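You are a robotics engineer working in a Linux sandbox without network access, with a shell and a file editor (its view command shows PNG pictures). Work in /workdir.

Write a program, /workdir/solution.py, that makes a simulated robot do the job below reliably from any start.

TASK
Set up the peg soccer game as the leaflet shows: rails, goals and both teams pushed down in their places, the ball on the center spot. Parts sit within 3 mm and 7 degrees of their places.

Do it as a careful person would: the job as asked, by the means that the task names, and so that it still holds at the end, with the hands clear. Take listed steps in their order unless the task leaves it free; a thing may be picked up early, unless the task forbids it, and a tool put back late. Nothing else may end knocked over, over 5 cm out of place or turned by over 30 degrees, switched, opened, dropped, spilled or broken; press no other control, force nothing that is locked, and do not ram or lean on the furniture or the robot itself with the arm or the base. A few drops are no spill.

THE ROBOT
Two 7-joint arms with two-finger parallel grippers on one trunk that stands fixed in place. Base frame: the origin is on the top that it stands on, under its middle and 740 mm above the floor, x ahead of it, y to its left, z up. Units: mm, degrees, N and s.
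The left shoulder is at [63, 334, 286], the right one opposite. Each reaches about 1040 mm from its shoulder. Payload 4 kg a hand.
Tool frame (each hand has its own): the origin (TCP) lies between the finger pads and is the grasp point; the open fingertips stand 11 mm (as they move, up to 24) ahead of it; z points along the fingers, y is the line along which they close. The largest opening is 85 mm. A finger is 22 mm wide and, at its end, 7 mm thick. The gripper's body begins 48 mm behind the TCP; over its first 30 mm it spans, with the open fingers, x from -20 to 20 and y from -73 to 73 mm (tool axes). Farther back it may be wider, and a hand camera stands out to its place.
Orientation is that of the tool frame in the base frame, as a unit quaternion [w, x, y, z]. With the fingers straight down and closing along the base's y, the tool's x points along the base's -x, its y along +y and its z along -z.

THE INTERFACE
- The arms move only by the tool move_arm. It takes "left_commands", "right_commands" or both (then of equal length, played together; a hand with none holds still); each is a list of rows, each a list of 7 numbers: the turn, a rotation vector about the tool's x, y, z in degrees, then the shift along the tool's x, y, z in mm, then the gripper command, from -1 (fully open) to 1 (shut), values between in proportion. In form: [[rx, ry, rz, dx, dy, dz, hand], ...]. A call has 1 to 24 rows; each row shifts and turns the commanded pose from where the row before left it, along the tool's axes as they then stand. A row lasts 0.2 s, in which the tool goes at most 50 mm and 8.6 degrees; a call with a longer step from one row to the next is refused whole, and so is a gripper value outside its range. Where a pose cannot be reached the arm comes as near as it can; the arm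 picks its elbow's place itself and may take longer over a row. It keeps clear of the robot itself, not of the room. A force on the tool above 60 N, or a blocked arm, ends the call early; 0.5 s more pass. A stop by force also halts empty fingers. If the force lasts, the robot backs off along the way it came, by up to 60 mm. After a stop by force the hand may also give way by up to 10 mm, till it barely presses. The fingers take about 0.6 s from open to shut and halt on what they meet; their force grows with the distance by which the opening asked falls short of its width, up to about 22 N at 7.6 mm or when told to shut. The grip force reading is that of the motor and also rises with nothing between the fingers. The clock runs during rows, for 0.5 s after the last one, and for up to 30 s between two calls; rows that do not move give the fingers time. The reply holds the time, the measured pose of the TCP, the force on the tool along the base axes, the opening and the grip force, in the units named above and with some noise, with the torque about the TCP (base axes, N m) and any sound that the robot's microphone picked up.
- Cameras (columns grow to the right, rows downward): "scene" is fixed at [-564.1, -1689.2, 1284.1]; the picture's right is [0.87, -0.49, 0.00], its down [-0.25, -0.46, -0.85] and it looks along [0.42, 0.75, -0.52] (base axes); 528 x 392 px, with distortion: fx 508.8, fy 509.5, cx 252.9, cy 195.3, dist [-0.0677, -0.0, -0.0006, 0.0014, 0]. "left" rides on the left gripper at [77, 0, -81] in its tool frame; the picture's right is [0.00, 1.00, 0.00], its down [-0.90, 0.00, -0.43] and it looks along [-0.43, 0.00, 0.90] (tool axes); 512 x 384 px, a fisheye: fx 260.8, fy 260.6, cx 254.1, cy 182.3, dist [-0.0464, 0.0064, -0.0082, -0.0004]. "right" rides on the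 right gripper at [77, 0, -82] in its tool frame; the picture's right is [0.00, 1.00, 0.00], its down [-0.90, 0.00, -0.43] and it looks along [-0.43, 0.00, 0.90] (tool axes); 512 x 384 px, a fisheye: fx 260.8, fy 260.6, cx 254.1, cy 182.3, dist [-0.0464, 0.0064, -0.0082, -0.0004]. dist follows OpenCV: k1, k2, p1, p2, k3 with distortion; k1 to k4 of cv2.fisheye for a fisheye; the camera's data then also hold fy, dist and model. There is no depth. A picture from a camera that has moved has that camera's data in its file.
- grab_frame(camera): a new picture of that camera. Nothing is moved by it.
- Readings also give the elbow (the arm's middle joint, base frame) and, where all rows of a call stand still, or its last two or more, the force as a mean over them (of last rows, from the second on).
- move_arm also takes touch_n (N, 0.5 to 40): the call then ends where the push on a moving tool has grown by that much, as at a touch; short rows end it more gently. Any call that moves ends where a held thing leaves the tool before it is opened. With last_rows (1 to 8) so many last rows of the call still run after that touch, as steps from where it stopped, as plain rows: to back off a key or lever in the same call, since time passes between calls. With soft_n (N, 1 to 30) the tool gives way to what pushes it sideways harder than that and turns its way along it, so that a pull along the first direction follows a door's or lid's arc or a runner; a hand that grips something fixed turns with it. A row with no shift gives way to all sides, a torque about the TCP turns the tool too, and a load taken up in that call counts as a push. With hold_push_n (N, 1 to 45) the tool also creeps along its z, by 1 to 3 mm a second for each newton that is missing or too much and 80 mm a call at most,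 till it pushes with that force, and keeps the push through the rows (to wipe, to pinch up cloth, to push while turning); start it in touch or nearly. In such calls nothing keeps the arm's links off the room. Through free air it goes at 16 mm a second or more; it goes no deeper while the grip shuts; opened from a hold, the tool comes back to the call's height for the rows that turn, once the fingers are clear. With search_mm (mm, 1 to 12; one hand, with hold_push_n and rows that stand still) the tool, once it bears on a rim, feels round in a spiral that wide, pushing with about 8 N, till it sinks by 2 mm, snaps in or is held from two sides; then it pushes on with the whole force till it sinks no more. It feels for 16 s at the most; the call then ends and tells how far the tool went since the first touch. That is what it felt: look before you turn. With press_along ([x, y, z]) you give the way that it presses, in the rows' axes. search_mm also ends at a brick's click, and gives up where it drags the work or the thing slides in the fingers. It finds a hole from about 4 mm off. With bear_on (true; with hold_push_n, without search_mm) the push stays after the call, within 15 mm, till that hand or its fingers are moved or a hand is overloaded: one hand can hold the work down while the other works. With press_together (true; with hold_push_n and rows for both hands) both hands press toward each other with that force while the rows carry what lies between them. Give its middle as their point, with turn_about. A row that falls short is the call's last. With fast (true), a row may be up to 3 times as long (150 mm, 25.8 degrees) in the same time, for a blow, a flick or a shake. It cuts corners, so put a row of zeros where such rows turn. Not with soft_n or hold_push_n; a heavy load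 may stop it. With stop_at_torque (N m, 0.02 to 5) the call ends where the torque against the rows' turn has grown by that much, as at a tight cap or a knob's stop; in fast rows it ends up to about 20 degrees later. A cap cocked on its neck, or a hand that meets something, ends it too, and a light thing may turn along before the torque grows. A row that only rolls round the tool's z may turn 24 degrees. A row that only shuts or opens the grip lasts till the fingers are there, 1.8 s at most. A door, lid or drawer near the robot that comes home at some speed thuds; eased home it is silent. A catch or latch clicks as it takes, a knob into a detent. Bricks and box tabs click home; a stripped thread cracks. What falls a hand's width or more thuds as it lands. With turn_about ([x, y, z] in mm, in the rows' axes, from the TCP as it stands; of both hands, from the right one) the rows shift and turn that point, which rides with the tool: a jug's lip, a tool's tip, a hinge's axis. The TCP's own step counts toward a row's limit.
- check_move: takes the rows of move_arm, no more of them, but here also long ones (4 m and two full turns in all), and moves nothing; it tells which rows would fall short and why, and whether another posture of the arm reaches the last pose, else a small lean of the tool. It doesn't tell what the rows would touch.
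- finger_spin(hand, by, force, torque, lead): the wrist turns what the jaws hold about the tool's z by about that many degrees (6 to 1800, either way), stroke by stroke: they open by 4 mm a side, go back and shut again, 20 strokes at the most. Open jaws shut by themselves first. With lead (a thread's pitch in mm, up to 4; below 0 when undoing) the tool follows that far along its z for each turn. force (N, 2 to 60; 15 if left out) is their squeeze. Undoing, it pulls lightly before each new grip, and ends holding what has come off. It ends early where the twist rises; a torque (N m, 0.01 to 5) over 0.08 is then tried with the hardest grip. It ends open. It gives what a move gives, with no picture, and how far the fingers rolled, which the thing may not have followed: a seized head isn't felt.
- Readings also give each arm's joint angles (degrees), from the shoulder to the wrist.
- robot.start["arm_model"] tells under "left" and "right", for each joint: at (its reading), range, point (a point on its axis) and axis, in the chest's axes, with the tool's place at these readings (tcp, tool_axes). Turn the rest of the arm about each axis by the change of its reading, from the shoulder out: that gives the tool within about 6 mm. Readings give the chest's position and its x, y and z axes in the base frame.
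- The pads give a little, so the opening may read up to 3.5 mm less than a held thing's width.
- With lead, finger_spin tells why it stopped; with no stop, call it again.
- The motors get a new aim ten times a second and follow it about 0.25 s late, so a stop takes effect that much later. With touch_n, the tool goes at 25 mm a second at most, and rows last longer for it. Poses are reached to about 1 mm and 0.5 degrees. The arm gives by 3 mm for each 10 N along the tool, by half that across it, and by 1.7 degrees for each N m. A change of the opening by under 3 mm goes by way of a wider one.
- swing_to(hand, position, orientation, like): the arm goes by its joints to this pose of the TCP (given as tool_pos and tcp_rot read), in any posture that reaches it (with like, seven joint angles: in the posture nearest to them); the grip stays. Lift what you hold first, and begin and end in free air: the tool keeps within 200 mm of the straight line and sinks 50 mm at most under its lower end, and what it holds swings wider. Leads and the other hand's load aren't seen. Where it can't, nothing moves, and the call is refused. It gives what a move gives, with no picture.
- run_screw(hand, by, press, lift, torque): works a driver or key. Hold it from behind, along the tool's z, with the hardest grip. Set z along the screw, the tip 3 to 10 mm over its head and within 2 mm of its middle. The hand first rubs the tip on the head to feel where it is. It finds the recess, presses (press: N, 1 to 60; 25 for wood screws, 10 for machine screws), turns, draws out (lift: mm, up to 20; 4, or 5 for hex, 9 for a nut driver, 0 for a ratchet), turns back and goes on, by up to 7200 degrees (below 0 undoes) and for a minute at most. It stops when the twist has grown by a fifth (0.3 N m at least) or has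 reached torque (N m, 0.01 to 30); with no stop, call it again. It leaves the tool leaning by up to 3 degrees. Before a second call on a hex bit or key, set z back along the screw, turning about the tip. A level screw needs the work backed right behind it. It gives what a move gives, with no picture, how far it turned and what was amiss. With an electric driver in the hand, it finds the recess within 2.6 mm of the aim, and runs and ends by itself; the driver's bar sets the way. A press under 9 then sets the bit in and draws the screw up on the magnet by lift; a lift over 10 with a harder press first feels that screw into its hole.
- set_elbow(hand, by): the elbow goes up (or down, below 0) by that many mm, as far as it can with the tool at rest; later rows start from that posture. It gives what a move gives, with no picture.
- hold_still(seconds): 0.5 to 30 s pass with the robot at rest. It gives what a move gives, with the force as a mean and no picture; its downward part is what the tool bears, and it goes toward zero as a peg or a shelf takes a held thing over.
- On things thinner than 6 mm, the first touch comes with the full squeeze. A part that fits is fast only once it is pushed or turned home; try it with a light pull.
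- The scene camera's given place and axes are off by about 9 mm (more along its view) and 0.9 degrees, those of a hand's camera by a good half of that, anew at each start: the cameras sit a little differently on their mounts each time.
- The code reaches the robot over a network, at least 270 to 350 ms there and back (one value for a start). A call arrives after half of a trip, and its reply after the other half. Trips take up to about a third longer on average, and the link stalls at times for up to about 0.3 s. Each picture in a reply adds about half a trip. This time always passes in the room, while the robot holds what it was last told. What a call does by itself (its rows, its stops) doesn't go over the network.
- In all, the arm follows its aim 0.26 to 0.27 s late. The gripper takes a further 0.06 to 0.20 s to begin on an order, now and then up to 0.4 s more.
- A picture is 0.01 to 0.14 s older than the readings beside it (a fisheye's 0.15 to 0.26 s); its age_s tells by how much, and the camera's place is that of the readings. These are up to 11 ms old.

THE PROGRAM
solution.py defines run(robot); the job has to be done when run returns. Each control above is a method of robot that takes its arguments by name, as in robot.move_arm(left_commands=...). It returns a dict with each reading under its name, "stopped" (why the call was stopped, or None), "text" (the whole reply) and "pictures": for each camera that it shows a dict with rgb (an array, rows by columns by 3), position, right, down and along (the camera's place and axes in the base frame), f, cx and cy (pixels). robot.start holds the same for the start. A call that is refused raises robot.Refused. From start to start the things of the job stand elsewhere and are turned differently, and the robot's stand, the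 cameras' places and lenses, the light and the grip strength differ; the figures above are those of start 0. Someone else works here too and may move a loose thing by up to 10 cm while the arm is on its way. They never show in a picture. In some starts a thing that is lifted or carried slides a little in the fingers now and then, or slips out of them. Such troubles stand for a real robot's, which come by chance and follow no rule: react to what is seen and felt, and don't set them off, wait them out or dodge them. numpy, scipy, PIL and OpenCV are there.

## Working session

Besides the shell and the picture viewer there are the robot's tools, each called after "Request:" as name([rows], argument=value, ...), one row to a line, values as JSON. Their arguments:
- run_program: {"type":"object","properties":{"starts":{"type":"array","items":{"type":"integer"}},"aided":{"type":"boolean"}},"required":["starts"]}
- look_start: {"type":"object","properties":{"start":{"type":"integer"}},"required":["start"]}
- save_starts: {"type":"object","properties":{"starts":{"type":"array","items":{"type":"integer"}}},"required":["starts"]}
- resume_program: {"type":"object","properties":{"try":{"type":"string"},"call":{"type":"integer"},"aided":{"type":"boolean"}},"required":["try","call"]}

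Start 0 reads:
t: 0.0
left_tool_pos: [543.3, -8.9, 327.2]
left_tcp_rot: [0.0, 0.0, 1.0, 0.0]
left_force: [0.0, -0.8, 0.9]
left_ft_torque: [-0.02, 0.01, 0.03]
left_gripper_width: 85.3
left_finger_force: 0.0
left_joint angles: [34.8, 41.3, -0.4, 42.3, 0.3, 96.4, 145.0]
left_elbow: [291.8, 173.3, 602.4]
right_tool_pos: [462.4, -485.3, 258.1]
right_tcp_rot: [0.0, 0.0, 1.0, 0.0]
right_force: [0.3, 0.8, 0.2]
right_ft_torque: [0.02, -0.01, -0.01]
right_gripper_width: 84.9
right_finger_force: 0.1
right_joint angles: [11.5, 23.1, 47.0, 93.5, -17.7, 71.2, -141.0]
right_elbow: [228.9, -306.8, 674.9]
chest position: [-0.1, 0.0, 285.9]
chest axes: [[1.0, 0.0, 0.0], [0.0, 1.0, 0.0], [0.0, 0.0, 1.0]]
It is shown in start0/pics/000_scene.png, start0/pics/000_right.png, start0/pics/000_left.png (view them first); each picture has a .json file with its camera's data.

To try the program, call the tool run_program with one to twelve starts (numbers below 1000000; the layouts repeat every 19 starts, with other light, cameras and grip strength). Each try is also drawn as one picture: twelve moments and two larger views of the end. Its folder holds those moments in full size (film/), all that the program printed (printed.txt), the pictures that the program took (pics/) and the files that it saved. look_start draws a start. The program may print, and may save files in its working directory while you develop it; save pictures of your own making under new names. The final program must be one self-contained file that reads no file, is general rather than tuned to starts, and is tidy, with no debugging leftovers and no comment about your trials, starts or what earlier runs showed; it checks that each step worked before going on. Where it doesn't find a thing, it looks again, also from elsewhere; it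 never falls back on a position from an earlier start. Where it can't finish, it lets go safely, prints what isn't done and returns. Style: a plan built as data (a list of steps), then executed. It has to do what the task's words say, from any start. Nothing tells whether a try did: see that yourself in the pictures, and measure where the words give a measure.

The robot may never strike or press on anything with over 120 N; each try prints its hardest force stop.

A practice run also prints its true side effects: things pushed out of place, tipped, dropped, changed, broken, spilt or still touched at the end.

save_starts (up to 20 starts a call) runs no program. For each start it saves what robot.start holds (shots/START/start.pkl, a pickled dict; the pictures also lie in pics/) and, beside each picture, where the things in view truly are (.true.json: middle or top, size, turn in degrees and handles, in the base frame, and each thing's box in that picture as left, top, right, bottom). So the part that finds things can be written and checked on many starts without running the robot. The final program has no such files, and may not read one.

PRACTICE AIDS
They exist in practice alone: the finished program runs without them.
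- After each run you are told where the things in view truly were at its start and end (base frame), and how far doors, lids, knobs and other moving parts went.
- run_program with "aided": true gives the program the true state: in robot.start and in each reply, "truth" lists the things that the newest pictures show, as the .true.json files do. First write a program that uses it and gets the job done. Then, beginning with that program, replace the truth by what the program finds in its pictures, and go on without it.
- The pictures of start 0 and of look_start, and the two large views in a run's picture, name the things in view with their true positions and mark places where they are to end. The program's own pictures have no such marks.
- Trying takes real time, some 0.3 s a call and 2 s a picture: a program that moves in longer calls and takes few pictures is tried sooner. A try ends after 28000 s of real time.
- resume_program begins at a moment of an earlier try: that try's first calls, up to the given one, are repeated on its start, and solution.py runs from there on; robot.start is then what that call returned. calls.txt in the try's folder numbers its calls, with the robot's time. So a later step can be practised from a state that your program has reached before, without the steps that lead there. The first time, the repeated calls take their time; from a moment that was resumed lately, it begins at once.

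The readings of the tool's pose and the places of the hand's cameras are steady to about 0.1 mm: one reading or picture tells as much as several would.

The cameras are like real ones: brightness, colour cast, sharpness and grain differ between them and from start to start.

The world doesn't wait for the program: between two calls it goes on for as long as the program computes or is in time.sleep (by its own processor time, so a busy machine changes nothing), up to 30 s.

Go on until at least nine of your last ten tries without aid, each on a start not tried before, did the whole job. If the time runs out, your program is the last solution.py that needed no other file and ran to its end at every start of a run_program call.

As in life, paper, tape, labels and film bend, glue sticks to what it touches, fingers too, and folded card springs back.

```bash
cd /workdir; ls -laR . | head -50; cat start0/pics/*.json; nproc; free -g; python3 -c "import cv2, numpy, scipy; print(cv2.__version__, numpy.__version__, scipy.__version__)"
```

```text
.:
total 16
drwxr-xr-x  4 agent agent 4096 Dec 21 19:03 .
drwxr-xr-x 22 root  root  4096 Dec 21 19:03 ..
drwxr-xr-x  2 agent agent 4096 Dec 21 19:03 pics
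drwxr-xr-x  3 agent agent 4096 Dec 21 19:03 start0

./pics:
total 8
drwxr-xr-x 2 agent agent 4096 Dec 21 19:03 .
drwxr-xr-x 4 agent agent 4096 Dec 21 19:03 ..

./start0:
total 12
drwxr-xr-x 3 agent agent 4096 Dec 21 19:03 .
drwxr-xr-x 4 agent agent 4096 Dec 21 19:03 ..
drwxr-xr-x 2 agent agent 4096 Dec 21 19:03 pics

./start0/pics:
total 840
drwxr-xr-x 2 agent agent   4096 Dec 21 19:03 .
drwxr-xr-x 3 agent agent   4096 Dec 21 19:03 ..
-rw-r--r-- 1 agent agent    269 Jan  1  1970 000_left.json
-rw-r--r-- 1 agent agent 287668 Jan  1  1970 000_left.png
-rw-r--r-- 1 agent agent    273 Jan  1  1970 000_right.json
-rw-r--r-- 1 agent agent 247516 Jan  1  1970 000_right.png
-rw-r--r-- 1 agent agent    273 Jan  1  1970 000_scene.json
-rw-r--r-- 1 agent agent 295399 Jan  1  1970 000_scene.png
{"position": [466.3, -7.4, 408.3], "right": [0.0011, 1.0, -0.0011], "down": [0.9024, -0.0006, 0.431], "along": [0.431, -0.0015, -0.9024], "f": 260.8, "cx": 254.1, "cy": 182.3, "fy": 260.6, "dist": [-0.0464, 0.0064, -0.0082, -0.0004], "model": "fisheye", "age_s": 0.241}{"position": [386.3, -485.8, 338.8], "right": [0.0009, 1.0, -0.0011], "down": [0.9023, -0.0003, 0.4311], "along": [0.4311, -0.0014, -0.9023], "f": 260.8, "cx": 254.1, "cy": 182.3, "fy": 260.6, "dist": [-0.0464, 0.0064, -0.0082, -0.0004], "model": "fisheye", "age_s": 0.181}{"position": [-564.1, -1689.2, 1284.1], "right": [0.8736, -0.4866, 0.0], "down": [-0.254, -0.4559, -0.853], "along": [0.4151, 0.7452, -0.5219], "f": 508.8, "cx": 252.9, "cy": 195.3, "fy": 509.5, "dist": [-0.0677, -0.0, -0.0006, 0.0014, 0], "model": "radial", "age_s": 0.04}2
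               total        used        free      shared  buff/cache   available
Mem:               3           0           3           0           0           3
Swap:              0           0           0
4.12.0 2.3.5 1.16.1
```

View /workdir/start0/pics/000_scene.png

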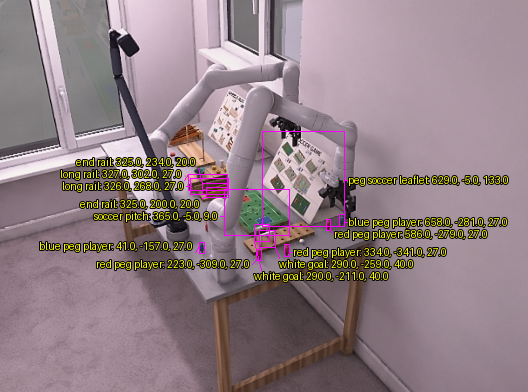

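View /workdir/start0/pics/000_right.png

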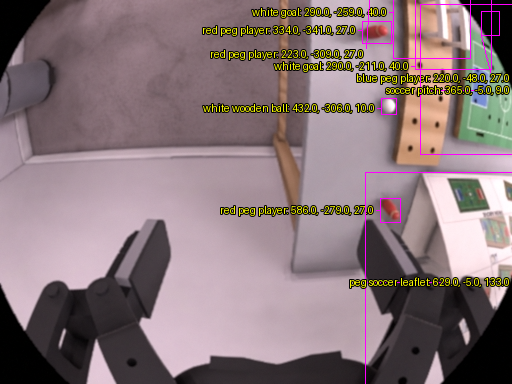

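View /workdir/start0/pics/000_left.png

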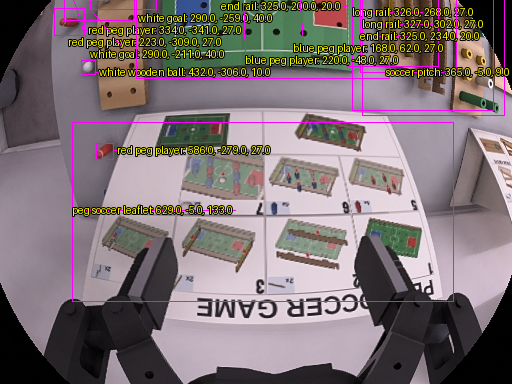

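Request:
save_starts(starts=[0,1,2,3,4,5,6,7,8,9,10,11,12,13,14,15,16,17,18])

```text
shots/0: start.pkl, pics/000_scene.true.json, pics/000_right.true.json, pics/000_left.true.json
shots/1: start.pkl, pics/000_scene.true.json, pics/000_right.true.json, pics/000_left.true.json
shots/2: start.pkl, pics/000_scene.true.json, pics/000_right.true.json, pics/000_left.true.json
shots/3: start.pkl, pics/000_scene.true.json, pics/000_right.true.json, pics/000_left.true.json
shots/4: start.pkl, pics/000_scene.true.json, pics/000_right.true.json, pics/000_left.true.json
shots/5: start.pkl, pics/000_scene.true.json, pics/000_right.true.json, pics/000_left.true.json
shots/6: start.pkl, pics/000_scene.true.json, pics/000_right.true.json, pics/000_left.true.json
shots/7: start.pkl, pics/000_scene.true.json, pics/000_right.true.json, pics/000_left.true.json
shots/8: start.pkl, pics/000_scene.true.json, pics/000_right.true.json, pics/000_left.true.json
shots/9: start.pkl, pics/000_scene.true.json, pics/000_right.true.json, pics/000_left.true.json
shots/10: start.pkl, pics/000_scene.true.json, pics/000_right.true.json, pics/000_left.true.json
shots/11: start.pkl, pics/000_scene.true.json, pics/000_right.true.json, pics/000_left.true.json
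shots/12: start.pkl, pics/000_scene.true.json, pics/000_right.true.json, pics/000_left.true.json
shots/13: start.pkl, pics/000_scene.true.json, pics/000_right.true.json, pics/000_left.true.json
shots/14: start.pkl, pics/000_scene.true.json, pics/000_right.true.json, pics/000_left.true.json
shots/15: start.pkl, pics/000_scene.true.json, pics/000_right.true.json, pics/000_left.true.json
shots/16: start.pkl, pics/000_scene.true.json, pics/000_right.true.json, pics/000_left.true.json
shots/17: start.pkl, pics/000_scene.true.json, pics/000_right.true.json, pics/000_left.true.json
shots/18: start.pkl, pics/000_scene.true.json, pics/000_right.true.json, pics/000_left.true.json
```

```bash
cd /workdir; ls -R shots/0; cat shots/0/pics/000_scene.true.json; echo; python3 -c "
import pickle
d=pickle.load(open('shots/0/start.pkl','rb'))
for k,v in d.items():
    if k=='pictures':
        for c,p in v.items(): print(c,{a:(b.shape if hasattr(b,'shape') else b) for a,b in p.items()})
    else: print(k,':',v)
"
```

```text
shots/0:
pics
start.pkl

shots/0/pics:
000_left.json
000_left.png
000_left.true.json
000_right.json
000_right.png
000_right.true.json
000_scene.json
000_scene.png
000_scene.true.json
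{"time_s": 0.0, "things": [{"name": "long rail", "centre": [326.0, 268.0, 27.0], "size": [300.0, 6.0, 43.0], "yaw": -1.0, "tilt": 0, "foot_top_z": [5.0, 48.0], "box": [190, 178, 228, 194]}, {"name": "end rail", "centre": [325.0, 200.0, 20.0], "size": [200.0, 6.0, 32.0], "yaw": -1.0, "tilt": 0, "foot_top_z": [4.0, 36.0], "box": [206, 187, 228, 197]}, {"name": "white goal", "centre": [290.0, -259.0, 40.0], "size": [10.0, 68.0, 72.0], "yaw": -90.0, "tilt": 0, "foot_top_z": [4.0, 76.0], "box": [259, 230, 275, 247]}, {"name": "red peg player", "centre": [334.0, -341.0, 27.0], "size": [18.0, 18.0, 54.0], "yaw": -130.0, "tilt": 0, "foot_top_z": [0.0, 54.0], "box": [284, 244, 289, 256]}, {"name": "red peg player", "centre": [586.0, -279.0, 27.0], "size": [18.0, 18.0, 54.0], "yaw": 138.0, "tilt": 0, "foot_top_z": [0.0, 54.0], "box": [326, 219, 330, 230]}, {"name": "red peg player", "centre": [223.0, -309.0, 27.0], "size": [18.0, 18.0, 54.0], "yaw": -10.0, "tilt": 0, "foot_top_z": [0.0, 54.0], "box": [256, 249, 261, 260]}, {"name": "long rail", "centre": [327.0, 302.0, 27.0], "size": [300.0, 6.0, 43.0], "yaw": -1.0, "tilt": 0, "foot_top_z": [5.0, 48.0], "box": [188, 174, 227, 190]}, {"name": "end rail", "centre": [325.0, 234.0, 20.0], "size": [200.0, 6.0, 32.0], "yaw": -1.0, "tilt": 0, "foot_top_z": [4.0, 36.0], "box": [202, 183, 228, 194]}, {"name": "white goal", "centre": [290.0, -211.0, 40.0], "size": [10.0, 68.0, 72.0], "yaw": -90.0, "tilt": 0, "foot_top_z": [4.0, 76.0], "box": [254, 224, 269, 241]}, {"name": "blue peg player", "centre": [168.0, 62.0, 27.0], "size": [18.0, 18.0, 54.0], "yaw": 178.0, "tilt": 0, "foot_top_z": [0.0, 54.0]}, {"name": "blue peg player", "centre": [41.0, -157.0, 27.0], "size": [18.0, 18.0, 54.0], "yaw": 93.0, "tilt": 0, "foot_top_z": [0.0, 54.0], "box":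 [199, 242, 204, 253]}, {"name": "blue peg player", "centre": [220.0, -48.0, 27.0], "size": [18.0, 18.0, 54.0], "yaw": -56.0, "tilt": 0, "foot_top_z": [0.0, 54.0]}, {"name": "blue peg player", "centre": [658.0, -281.0, 27.0], "size": [18.0, 18.0, 54.0], "yaw": 82.0, "tilt": 0, "foot_top_z": [0.0, 54.0], "box": [339, 214, 344, 226]}, {"name": "white wooden ball", "centre": [432.0, -306.0, 10.0], "size": [20.0, 20.0, 20.0], "yaw": 159.0, "tilt": 0, "foot_top_z": [0.0, 20.0]}, {"name": "peg soccer leaflet", "centre": [629.0, -5.0, 133.0], "size": [420.0, 193.0, 265.0], "yaw": -90.0, "tilt": 0, "foot_top_z": [0.0, 265.0], "box": [262, 131, 344, 226]}, {"name": "soccer pitch", "centre": [365.0, -5.0, 9.0], "size": [300.0, 200.0, 18.0], "yaw": -90.0, "tilt": 0, "foot_top_z": [0.0, 18.0], "box": [224, 189, 289, 235]}]}
stopped : None
text : t: 0.0
left_tool_pos: [543.3, -8.9, 327.2]
left_tcp_rot: [0.0, 0.0, 1.0, 0.0]
left_force: [0.0, -0.8, 0.9]
left_ft_torque: [-0.02, 0.01, 0.03]
left_gripper_width: 85.3
left_finger_force: 0.0
left_joint angles: [34.8, 41.3, -0.4, 42.3, 0.3, 96.4, 145.0]
left_elbow: [291.8, 173.3, 602.4]
right_tool_pos: [462.4, -485.3, 258.1]
right_tcp_rot: [0.0, 0.0, 1.0, 0.0]
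right_force: [0.3, 0.8, 0.2]
right_ft_torque: [0.02, -0.01, -0.01]
right_gripper_width: 84.9
right_finger_force: 0.1
right_joint angles: [11.5, 23.1, 47.0, 93.5, -17.7, 71.2, -141.0]
right_elbow: [228.9, -306.8, 674.9]
chest position: [-0.1, 0.0, 285.9]
chest axes: [[1.0, 0.0, 0.0], [0.0, 1.0, 0.0], [0.0, 0.0, 1.0]]
t : 0.0
left_tool_pos : [543.3, -8.9, 327.2]
left_tcp_rot : [0.0, 0.0, 1.0, 0.0]
left_force : [0.0, -0.8, 0.9]
left_ft_torque : [-0.02, 0.01, 0.03]
left_gripper_width : 85.3
left_finger_force : 0.0
left_joint angles : [34.8, 41.3, -0.4, 42.3, 0.3, 96.4, 145.0]
left_elbow : [291.8, 173.3, 602.4]
right_tool_pos : [462.4, -485.3, 258.1]
right_tcp_rot : [0.0, 0.0, 1.0, 0.0]
right_force : [0.3, 0.8, 0.2]
right_ft_torque : [0.02, -0.01, -0.01]
right_gripper_width : 84.9
right_finger_force : 0.1
right_joint angles : [11.5, 23.1, 47.0, 93.5, -17.7, 71.2, -141.0]
right_elbow : [228.9, -306.8, 674.9]
chest position : [-0.1, 0.0, 285.9]
chest axes : [[1.0, 0.0, 0.0], [0.0, 1.0, 0.0], [0.0, 0.0, 1.0]]
scene {'position': (3,), 'right': (3,), 'down': (3,), 'along': (3,), 'f': 508.8, 'cx': 252.9, 'cy': 195.3, 'fy': 509.5, 'dist': (5,), 'model': 'radial', 'age_s': 0.04, 'rgb': (392, 528, 3)}
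right {'position': (3,), 'right': (3,), 'down': (3,), 'along': (3,), 'f': 260.8, 'cx': 254.1, 'cy': 182.3, 'fy': 260.6, 'dist': (4,), 'model': 'fisheye', 'age_s': 0.181, 'rgb': (384, 512, 3)}
left {'position': (3,), 'right': (3,), 'down': (3,), 'along': (3,), 'f': 260.8, 'cx': 254.1, 'cy': 182.3, 'fy': 260.6, 'dist': (4,), 'model': 'fisheye', 'age_s': 0.241, 'rgb': (384, 512, 3)}
arm_model : {'left': {'at': [34.77, 41.34, -0.4, 42.3, 0.27, 96.36, 144.96], 'range': [[-175.0, 175.0], [-126.0, 126.0], [-175.0, 175.0], [2.0, 145.0], [-175.0, 175.0], [-117.0, 117.0], [-175.0, 175.0]], 'point': [[60.0, 330.0, -128.3], [63.1, 334.4, 0.0], [180.9, 260.4, 158.0], [291.4, 175.9, 316.0], [457.3, 51.8, 339.1], [543.4, -8.8, 350.8], [543.3, -9.0, 183.3]], 'axis': [[0.0, 0.0, -1.0], [0.5702, 0.8215, 0.0], [0.5426, -0.3767, 0.7508], [0.5746, 0.8184, -0.0047], [0.8137, -0.5706, 0.1107], [0.5742, 0.8187, 0.0], [0.0, -0.0001, -1.0]], 'slides': [False, False, False, False, False, False, False], 'tcp': [543.3, -9.0, 41.3], 'tool_axes': [[-1.0, 0.0, 0.0], [0.0, 1.0, -0.0001], [0.0, -0.0001, -1.0]]}, 'right': {'at': [11.47, 23.13, 47.02, 93.46, -17.68, 71.16, -140.98], 'range': [[-175.0, 175.0], [-126.0, 126.0], [-175.0, 175.0], [2.0, 145.0], [-175.0, 175.0], [-117.0, 117.0], [-175.0, 175.0]], 'point': [[60.0, -330.0, -128.3], [61.1, -335.3, 0.0], [143.3, -325.1, 193.5], [227.6, -303.5, 385.2], [384.2, -422.6, 316.0], [462.2, -485.6, 281.9], [462.4, -485.5, 114.4]], 'axis': [[0.0, 0.0, 1.0], [-0.1989, 0.98, 0.0], [-0.3849, -0.0781, -0.9196], [0.5238, 0.8019, -0.2874], [-0.7353, 0.5959, 0.3228], [0.6297, 0.7769, 0.0], [-0.0001, 0.0, 1.0]], 'slides': [False, False, False, False, False, False, False], 'tcp': [462.4, -485.5, -27.6], 'tool_axes': [[-1.0, 0.0, -0.0001], [0.0, 1.0, 0.0], [0.0001, 0.0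, -1.0]]}}
```

```bash
cd /workdir; cat > summ.py <<'E'
import json,pickle,glob,sys
for s in range(19):
    d=pickle.load(open(f'shots/{s}/start.pkl','rb'))
    print('== start',s,'L',d['left_tool_pos'],d['left_tcp_rot'],'R',d['right_tool_pos'],d['right_tcp_rot'],'chest',d['chest position'], 'scene',d['pictures']['scene']['position'])
    seen={}
    for c in ['scene','left','right']:
        for t in json.load(open(f'shots/{s}/pics/000_{c}.true.json'))['things']:
            seen[(t['name'],tuple(t['centre']))]=t
    for k in sorted(seen):
        t=seen[k]; print('   ',t['name'],t['centre'],t['size'],t['yaw'],t['tilt'],t['foot_top_z'], {a:b for a,b in t.items() if a not in ('name','centre','size','yaw','tilt','foot_top_z','box')} or '')
E
python3 summ.py | head -150
```

```text
== start 0 L [543.3, -8.9, 327.2] [0.0, 0.0, 1.0, 0.0] R [462.4, -485.3, 258.1] [0.0, 0.0, 1.0, 0.0] chest [-0.1, 0.0, 285.9] scene [ -564.1 -1689.2  1284.1]
    blue peg player [41.0, -157.0, 27.0] [18.0, 18.0, 54.0] 93.0 0 [0.0, 54.0] 
    blue peg player [168.0, 62.0, 27.0] [18.0, 18.0, 54.0] 178.0 0 [0.0, 54.0] 
    blue peg player [220.0, -48.0, 27.0] [18.0, 18.0, 54.0] -56.0 0 [0.0, 54.0] 
    blue peg player [658.0, -281.0, 27.0] [18.0, 18.0, 54.0] 82.0 0 [0.0, 54.0] 
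    end rail [325.0, 200.0, 20.0] [200.0, 6.0, 32.0] -1.0 0 [4.0, 36.0] 
    end rail [325.0, 234.0, 20.0] [200.0, 6.0, 32.0] -1.0 0 [4.0, 36.0] 
    long rail [326.0, 268.0, 27.0] [300.0, 6.0, 43.0] -1.0 0 [5.0, 48.0] 
    long rail [327.0, 302.0, 27.0] [300.0, 6.0, 43.0] -1.0 0 [5.0, 48.0] 
    peg soccer leaflet [629.0, -5.0, 133.0] [420.0, 193.0, 265.0] -90.0 0 [0.0, 265.0] 
    red peg player [223.0, -309.0, 27.0] [18.0, 18.0, 54.0] -10.0 0 [0.0, 54.0] 
    red peg player [334.0, -341.0, 27.0] [18.0, 18.0, 54.0] -130.0 0 [0.0, 54.0] 
    red peg player [586.0, -279.0, 27.0] [18.0, 18.0, 54.0] 138.0 0 [0.0, 54.0] 
    soccer pitch [365.0, -5.0, 9.0] [300.0, 200.0, 18.0] -90.0 0 [0.0, 18.0] 
    white goal [290.0, -259.0, 40.0] [10.0, 68.0, 72.0] -90.0 0 [4.0, 76.0] 
    white goal [290.0, -211.0, 40.0] [10.0, 68.0, 72.0] -90.0 0 [4.0, 76.0] 
    white wooden ball [432.0, -306.0, 10.0] [20.0, 20.0, 20.0] 159.0 0 [0.0, 20.0] 
== start 1 L [543.3, 11.9, 326.4] [0.0, 0.0, 1.0, 0.0] R [472.0, -575.1, 288.0] [0.0, 0.0, 1.0, 0.0] chest [0.0, 0.0, 285.9] scene [-324.1  708.6  884.7]
    blue peg player [153.0, -170.0, 27.0] [18.0, 18.0, 54.0] -131.0 0 [0.0, 54.0] 
    blue peg player [159.0, -49.0, 27.0] [18.0, 18.0, 54.0] -5.0 0 [0.0, 54.0] 
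    blue peg player [288.0, -355.0, 27.0] [18.0, 18.0, 54.0] -114.0 0 [0.0, 54.0] 
    blue peg player [443.0, -321.0, 9.0] [18.0, 18.0, 54.0] 1.0 90 [-2.0, 19.0] 
    end rail [354.0, 221.0, 20.0] [200.0, 6.0, 32.0] 6.0 0 [4.0, 36.0] 
    end rail [357.0, 187.0, 20.0] [200.0, 6.0, 32.0] 6.0 0 [4.0, 36.0] 
    long rail [347.0, 289.0, 27.0] [300.0, 6.0, 43.0] 6.0 0 [5.0, 48.0] 
    long rail [350.0, 255.0, 27.0] [300.0, 6.0, 43.0] 6.0 0 [5.0, 48.0] 
    peg soccer leaflet [629.0, -5.0, 133.0] [420.0, 193.0, 265.0] -90.0 0 [0.0, 265.0] 
    red peg player [231.0, -335.0, 27.0] [18.0, 18.0, 54.0] 134.0 0 [0.0, 54.0] 
    red peg player [333.0, -384.0, 27.0] [18.0, 18.0, 54.0] -58.0 0 [0.0, 54.0] 
    red peg player [381.0, -339.0, 27.0] [18.0, 18.0, 54.0] -152.0 0 [0.0, 54.0] 
    red peg player [574.0, -299.0, 27.0] [18.0, 18.0, 54.0] -32.0 0 [0.0, 54.0] 
    white goal [290.0, -259.0, 40.0] [10.0, 68.0, 72.0] -90.0 0 [4.0, 76.0] 
    white goal [290.0, -211.0, 40.0] [10.0, 68.0, 72.0] -90.0 0 [4.0, 76.0] 
    white wooden ball [221.0, -133.0, 10.0] [20.0, 20.0, 20.0] 140.0 0 [0.0, 20.0] 
== start 2 L [376.0, -12.5, 253.5] [0.0, 0.0, 1.0, 0.0] R [502.4, -385.5, 246.6] [0.001, -0.001, 1.0, 0.0] chest [0.2, -0.2, 285.8] scene [-263.6 -834.8 1481.1]
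    blue peg player [146.0, -270.0, 27.0] [18.0, 18.0, 54.0] -146.0 0 [0.0, 54.0] 
    blue peg player [175.0, -231.0, 27.0] [18.0, 18.0, 54.0] -62.0 0 [0.0, 54.0] 
    blue peg player [294.0, -330.0, 27.0] [18.0, 18.0, 54.0] 28.0 0 [0.0, 54.0] 
    blue peg player [506.0, -348.0, 27.0] [18.0, 18.0, 54.0] -102.0 0 [0.0, 54.0] 
    end rail [286.0, 207.0, 20.0] [200.0, 6.0, 32.0] -5.0 0 [4.0, 36.0] 
    end rail [289.0, 241.0, 20.0] [200.0, 6.0, 32.0] -5.0 0 [4.0, 36.0] 
    long rail [291.0, 275.0, 27.0] [300.0, 6.0, 43.0] -5.0 0 [5.0, 48.0] 
    long rail [294.0, 309.0, 27.0] [300.0, 6.0, 43.0] -5.0 0 [5.0, 48.0] 
    red peg player [196.0, 32.0, 27.0] [18.0, 18.0, 54.0] 175.0 0 [0.0, 54.0] 
    red peg player [360.0, -368.0, 27.0] [18.0, 18.0, 54.0] 94.0 0 [0.0, 54.0] 
    red peg player [433.0, -311.0, 27.0] [18.0, 18.0, 54.0] -116.0 0 [0.0, 54.0] 
    red peg player [456.0, -166.0, 20.0] [18.0, 18.0, 54.0] -100.0 52 [-5.0, 44.0] 
    soccer pitch [365.0, -5.0, 9.0] [300.0, 200.0, 18.0] -90.0 0 [0.0, 18.0] 
    white goal [290.0, -259.0, 40.0] [10.0, 68.0, 72.0] -90.0 0 [4.0, 76.0] 
    white goal [290.0, -211.0, 40.0] [10.0, 68.0, 72.0] -90.0 0 [4.0, 76.0] 
    white wooden ball [413.0, -239.0, 26.0] [20.0, 20.0, 20.0] 63.0 0 [16.0, 36.0] 
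== start 3 L [538.4, 73.1, 298.1] [0.0, 0.0, 1.0, 0.0] R [418.8, -421.7, 296.4] [0.0, -0.001, 1.0, 0.0] chest [-0.1, 0.0, 285.7] scene [-292.   727.6  896.2]
    blue peg player [158.0, -300.0, 27.0] [18.0, 18.0, 54.0] -144.0 0 [0.0, 54.0] 
    blue peg player [159.0, -180.0, 27.0] [18.0, 18.0, 54.0] 79.0 0 [0.0, 54.0] 
    blue peg player [175.0, -257.0, 27.0] [18.0, 18.0, 54.0] -94.0 0 [0.0, 54.0] 
    blue peg player [351.0, -305.0, 27.0] [18.0, 18.0, 54.0] -57.0 0 [0.0, 54.0] 
    end rail [375.0, 237.0, 20.0] [200.0, 6.0, 32.0] 7.0 0 [4.0, 36.0] 
    end rail [379.0, 203.0, 20.0] [200.0, 6.0, 32.0] 7.0 0 [4.0, 36.0] 
    long rail [366.0, 304.0, 27.0] [300.0, 6.0, 43.0] 7.0 0 [5.0, 48.0] 
    long rail [370.0, 271.0, 27.0] [300.0, 6.0, 43.0] 7.0 0 [5.0, 48.0] 
    peg soccer leaflet [629.0, -5.0, 133.0] [420.0, 193.0, 265.0] -90.0 0 [0.0, 265.0] 
    red peg player [387.0, -362.0, 27.0] [18.0, 18.0, 54.0] -147.0 0 [0.0, 54.0] 
    red peg player [436.0, -365.0, 27.0] [18.0, 18.0, 54.0] -75.0 0 [0.0, 54.0] 
    red peg player [491.0, -138.0, 27.0] [18.0, 18.0, 54.0] -88.0 0 [0.0, 54.0] 
    red peg player [544.0, -247.0, 27.0] [18.0, 18.0, 54.0] 153.0 0 [0.0, 54.0] 
    white goal [290.0, -259.0, 40.0] [10.0, 68.0, 72.0] -90.0 0 [4.0, 76.0] 
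    white goal [290.0, -211.0, 40.0] [10.0, 68.0, 72.0] -90.0 0 [4.0, 76.0] 
    white wooden ball [325.0, -347.0, 10.0] [20.0, 20.0, 20.0] -141.0 0 [0.0, 20.0] 
== start 4 L [540.1, 57.8, 301.0] [0.0, 0.0, 1.0, 0.0] R [504.2, -411.8, 285.1] [0.001, -0.001, 1.0, 0.0] chest [-0.0, 0.0, 285.9] scene [-340.8  762.4  891.8]
    blue peg player [103.0, -186.0, 27.0] [18.0, 18.0, 54.0] -57.0 0 [0.0, 54.0] 
    blue peg player [106.0, -140.0, 27.0] [18.0, 18.0, 54.0] 11.0 0 [0.0, 54.0] 
    blue peg player [340.0, -357.0, 27.0] [18.0, 18.0, 54.0] 67.0 0 [0.0, 54.0] 
    blue peg player [364.0, -259.0, 32.0] [18.0, 18.0, 54.0] 62.0 0 [5.0, 59.0] 
    end rail [319.0, 240.0, 20.0] [200.0, 6.0, 32.0] 5.0 0 [4.0, 36.0] 
    end rail [322.0, 206.0, 20.0] [200.0, 6.0, 32.0] 5.0 0 [4.0, 36.0] 
    long rail [312.0, 307.0, 27.0] [300.0, 6.0, 43.0] 5.0 0 [5.0, 48.0] 
    long rail [315.0, 273.0, 27.0] [300.0, 6.0, 43.0] 5.0 0 [5.0, 48.0] 
    peg soccer leaflet [629.0, -5.0, 133.0] [420.0, 193.0, 265.0] -90.0 0 [0.0, 265.0] 
    red peg player [179.0, -127.0, 27.0] [18.0, 18.0, 54.0] 77.0 0 [0.0, 54.0] 
    red peg player [244.0, -324.0, 27.0] [18.0, 18.0, 54.0] 3.0 0 [0.0, 54.0] 
    red peg player [284.0, -312.0, 27.0] [18.0, 18.0, 54.0] -112.0 0 [0.0, 54.0] 
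    red peg player [621.0, -282.0, 27.0] [18.0, 18.0, 54.0] -56.0 0 [0.0, 54.0] 
    white goal [290.0, -259.0, 40.0] [10.0, 68.0, 72.0] -90.0 0 [4.0, 76.0] 
    white goal [290.0, -211.0, 40.0] [10.0, 68.0, 72.0] -90.0 0 [4.0, 76.0] 
    white wooden ball [185.0, -300.0, 10.0] [20.0, 20.0, 20.0] -135.0 0 [0.0, 20.0] 
== start 5 L [541.8, 43.9, 319.3] [0.0, -0.001, 1.0, 0.0] R [476.1, -496.7, 286.1] [0.0, -0.001, 1.0, 0.0] chest [-0.1, -0.1, 285.9] scene [-298.   791.1 1439.8]
    blue peg player [196.0, -7.0, 27.0] [18.0, 18.0, 54.0] -163.0 0 [0.0, 54.0] 
    blue peg player [371.0, -355.0, 27.0] [18.0, 18.0, 54.0] -146.0 0 [0.0, 54.0] 
    blue peg player [473.0, -327.0, 27.0] [18.0, 18.0, 54.0] -104.0 0 [0.0, 54.0] 
    blue peg player [494.0, -3.0, 27.0] [18.0, 18.0, 54.0] 57.0 0 [0.0, 54.0] 
    end rail [337.0, 199.0, 20.0] [200.0, 6.0, 32.0] -1.0 0 [4.0, 36.0] 
    end rail [338.0, 233.0, 20.0] [200.0, 6.0, 32.0] -1.0 0 [4.0, 36.0] 
    long rail [339.0, 267.0, 27.0] [300.0, 6.0, 43.0] -1.0 0 [5.0, 48.0] 
    long rail [339.0, 301.0, 27.0] [300.0, 6.0, 43.0] -1.0 0 [5.0, 48.0] 
    peg soccer leaflet [629.0, -5.0, 133.0] [420.0, 193.0, 265.0] -90.0 0 [0.0, 265.0] 
    red peg player [317.0, -320.0, 27.0] [18.0, 18.0, 54.0] 41.0 0 [0.0, 54.0] 
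    red peg player [456.0, -383.0, 27.0] [18.0, 18.0, 54.0] -170.0 0 [0.0, 54.0] 
    red peg player [499.0, -169.0, 27.0] [18.0, 18.0, 54.0] -35.0 0 [0.0, 54.0] 
    red peg player [515.0, -320.0, 9.0] [18.0, 18.0, 54.0] -180.0 90 [-2.0, 19.0] 
    white goal [290.0, -259.0, 40.0] [10.0, 68.0, 72.0] -90.0 0 [4.0, 76.0] 
    white goal [290.0, -211.0, 40.0] [10.0, 68.0, 72.0] -90.0 0 [4.0, 76.0] 
    white wooden ball [243.0, -99.0, 10.0] [20.0, 20.0, 20.0] 30.0 0 [0.0, 20.0] 
== start 6 L [441.8, 127.4, 331.5] [0.0, 0.0, 1.0, -0.001] R [452.5, -301.0, 315.8] [0.0, 0.0, 1.0, 0.0] chest [-0.1, -0.1, 285.7] scene [109.2 701.3 633. ]
    blue peg player [184.0, -128.0, 27.0] [18.0, 18.0, 54.0] 7.0 0 [0.0, 54.0] 
    blue peg player [291.0, -321.0, 27.0] [18.0, 18.0, 54.0] -80.0 0 [0.0, 54.0] 
    blue peg player [435.0, -385.0, 27.0] [18.0, 18.0, 54.0] 174.0 0 [0.0, 54.0] 
    blue peg player [449.0, -166.0, 19.0] [18.0, 18.0, 54.0] -156.0 52 [-7.0, 45.0] 
    end rail [387.0, 254.0, 20.0] [200.0, 6.0, 32.0] 4.0 0 [4.0, 36.0] 
    end rail [390.0, 220.0, 20.0] [200.0, 6.0, 32.0] 4.0 0 [4.0, 36.0] 
    long rail [382.0, 321.0, 27.0] [300.0, 6.0, 43.0] 4.0 0 [5.0, 48.0] 
    long rail [385.0, 288.0, 27.0] [300.0, 6.0, 43.0] 4.0 0 [5.0, 48.0] 
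    red peg player [223.0, -28.0, 27.0] [18.0, 18.0, 54.0] 155.0 0 [0.0, 54.0] 
    red peg player [237.0, -328.0, 27.0] [18.0, 18.0, 54.0] -109.0 0 [0.0, 54.0] 
    red peg player [444.0, -345.0, 27.0] [18.0, 18.0, 54.0] 154.0 0 [0.0, 54.0] 
    red peg player [499.0, 66.0, 27.0] [18.0, 18.0, 54.0] 97.0 0 [0.0, 54.0] 
    team stand [365.0, -235.0, 8.0] [90.0, 300.0, 16.0] -90.0 0 [0.0, 16.0] 
    white goal [290.0, -259.0, 40.0] [10.0, 68.0, 72.0] -90.0 0 [4.0, 76.0] 
    white goal [290.0, -211.0, 40.0] [10.0, 68.0, 72.0] -90.0 0 [4.0, 76.0] 
    white wooden ball [494.0, -176.0, 10.0] [20.0, 20.0, 20.0] 174.0 0 [0.0, 20.0] 
== start 7 L [543.1, -16.2, 301.3] [0.0, 0.0, 1.0, 0.0] R [463.4, -422.8, 268.1] [0.0, -0.001, 1.0, 0.0] chest [-0.1, 0.1, 285.8] scene [-273.5  696.9 1067.7]
    blue peg player [476.0, -361.0, 27.0] [18.0, 18.0, 54.0] -71.0 0 [0.0, 54.0] 
    blue peg player [490.0, -211.0, 32.0] [18.0, 18.0, 54.0] -90.0 0 [5.0, 59.0] 
    blue peg player [515.0, -366.0, 27.0] [18.0, 18.0, 54.0] -102.0 0 [0.0, 54.0] 
    blue peg player [526.0, -325.0, 27.0] [18.0, 18.0, 54.0] 31.0 0 [0.0, 54.0] 
    end rail [348.0, 204.0, 20.0] [200.0, 6.0, 32.0] -4.0 0 [4.0, 36.0] 
    end rail [350.0, 238.0, 20.0] [200.0, 6.0, 32.0] -4.0 0 [4.0, 36.0] 
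    long rail [353.0, 272.0, 27.0] [300.0, 6.0, 43.0] -4.0 0 [5.0, 48.0] 
    long rail [355.0, 306.0, 27.0] [300.0, 6.0, 43.0] -4.0 0 [5.0, 48.0] 
    peg soccer leaflet [629.0, -5.0, 133.0] [420.0, 193.0, 265.0] -90.0 0 [0.0, 265.0] 
    red peg player [140.0, -94.0, 27.0] [18.0, 18.0, 54.0] -27.0 0 [0.0, 54.0] 
    red peg player [180.0, -38.0, 27.0] [18.0, 18.0, 54.0] -68.0 0 [0.0, 54.0] 
    red peg player [283.0, -345.0, 27.0] [18.0, 18.0, 54.0] 156.0 0 [0.0, 54.0] 
    red peg player [409.0, -352.0, 27.0] [18.0, 18.0, 54.0] -73.0 0 [0.0, 54.0] 
    white goal [290.0, -259.0, 40.0] [10.0, 68.0, 72.0] -90.0 0 [4.0, 76.0] 
    white goal [290.0, -211.0, 40.0] [10.0, 68.0, 72.0] -90.0 0 [4.0, 76.0] 
    white wooden ball [293.0, -174.0, 10.0] [20.0, 20.0, 20.0] 15.0 157 [-4.0, 24.0] 
== start 8 L [375.3, 26.6, 262.8] [0.0, 0.0, 1.0, 0.0] R [423.6, -428.6, 289.6] [0.0, 0.0, 1.0, 0.0] chest [-0.1, 0.1, 285.7] scene [ -460.5 -1569.6  1520.4]
    blue peg player [103.0, -73.0, 27.0] [18.0, 18.0, 54.0] -151.0 0 [0.0, 54.0] 
    blue peg player [276.0, -343.0, 27.0] [18.0, 18.0, 54.0] -56.0 0 [0.0, 54.0] 
    blue peg player [344.0, -366.0, 27.0] [18.0, 18.0, 54.0] 81.0 0 [0.0, 54.0] 
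    blue peg player [445.0, -181.0, 27.0] [18.0, 18.0, 54.0] -105.0 0 [0.0, 54.0] 
    end rail [348.0, 180.0, 20.0] [200.0, 6.0, 32.0] -1.0 0 [4.0, 36.0] 
    end rail [349.0, 214.0, 20.0] [200.0, 6.0, 32.0] -1.0 0 [4.0, 36.0] 
    long rail [349.0, 248.0, 27.0] [300.0, 6.0, 43.0] -1.0 0 [5.0, 48.0] 
    long rail [350.0, 282.0, 27.0] [300.0, 6.0, 43.0] -1.0 0 [5.0, 48.0] 
    red peg player [99.0, -220.0, 27.0] [18.0, 18.0, 54.0] 72.0 0 [0.0, 54.0] 
    red peg player [203.0, -362.0, 27.0] [18.0, 18.0, 54.0] -130.0 0 [0.0, 54.0] 
    red peg player [377.0, -180.0, 27.0] [18.0, 18.0, 54.0] 71.0 0 [0.0, 54.0] 
    red peg player [553.0, -314.0, 27.0] [18.0, 18.0, 54.0] 17.0 0 [0.0, 54.0] 
    soccer pitch [365.0, -5.0, 9.0] [300.0, 200.0, 18.0] -90.0 0 [0.0, 18.0] Traceback (most recent call last):
  File "/workdir/summ.py", line 10, in <module>
    t=seen[k]; print('   ',t['name'],t['centre'],t['size'],t['yaw'],t['tilt'],t['foot_top_z'], {a:b for a,b in t.items() if a not in ('name','centre','size','yaw','tilt','foot_top_z','box')} or '')
               ~~~~~^^^^^^^^^^^^^^^^^^^^^^^^^^^^^^^^^^^^^^^^^^^^^^^^^^^^^^^^^^^^^^^^^^^^^^^^^^^^^^^^^^^^^^^^^^^^^^^^^^^^^^^^^^^^^^^^^^^^^^^^^^^^^^^^^^^^^^^^^^^^^^^^^^^^^^^^^^^^^^^^^^^^^^^^^^^^^^^^^
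BrokenPipeError: [Errno 32] Broken pipe
```

```bash
cd /workdir; cat > mont.py <<'E'
import cv2,numpy as np,sys
def mont(paths,out,cols=3,scale=1):
    ims=[cv2.imread(p) for p in paths]
    h=max(i.shape[0] for i in ims); w=max(i.shape[1] for i in ims)
    rows=(len(ims)+cols-1)//cols
    M=np.zeros((rows*h,cols*w,3),np.uint8)
    for k,i in enumerate(ims):
        r,c=divmod(k,cols); M[r*h:r*h+i.shape[0],c*w:c*w+i.shape[1]]=i
    if scale!=1: M=cv2.resize(M,None,fx=scale,fy=scale,interpolation=cv2.INTER_CUBIC)
    cv2.imwrite(out,M)
if __name__=='__main__':
    mont(sys.argv[4:],sys.argv[1],int(sys.argv[2]),float(sys.argv[3]))
E
mkdir -p v; python3 mont.py v/m1.png 3 1 shots/{0,1,2}/pics/000_{scene,left,right}.png
```

```text
(no output)
```

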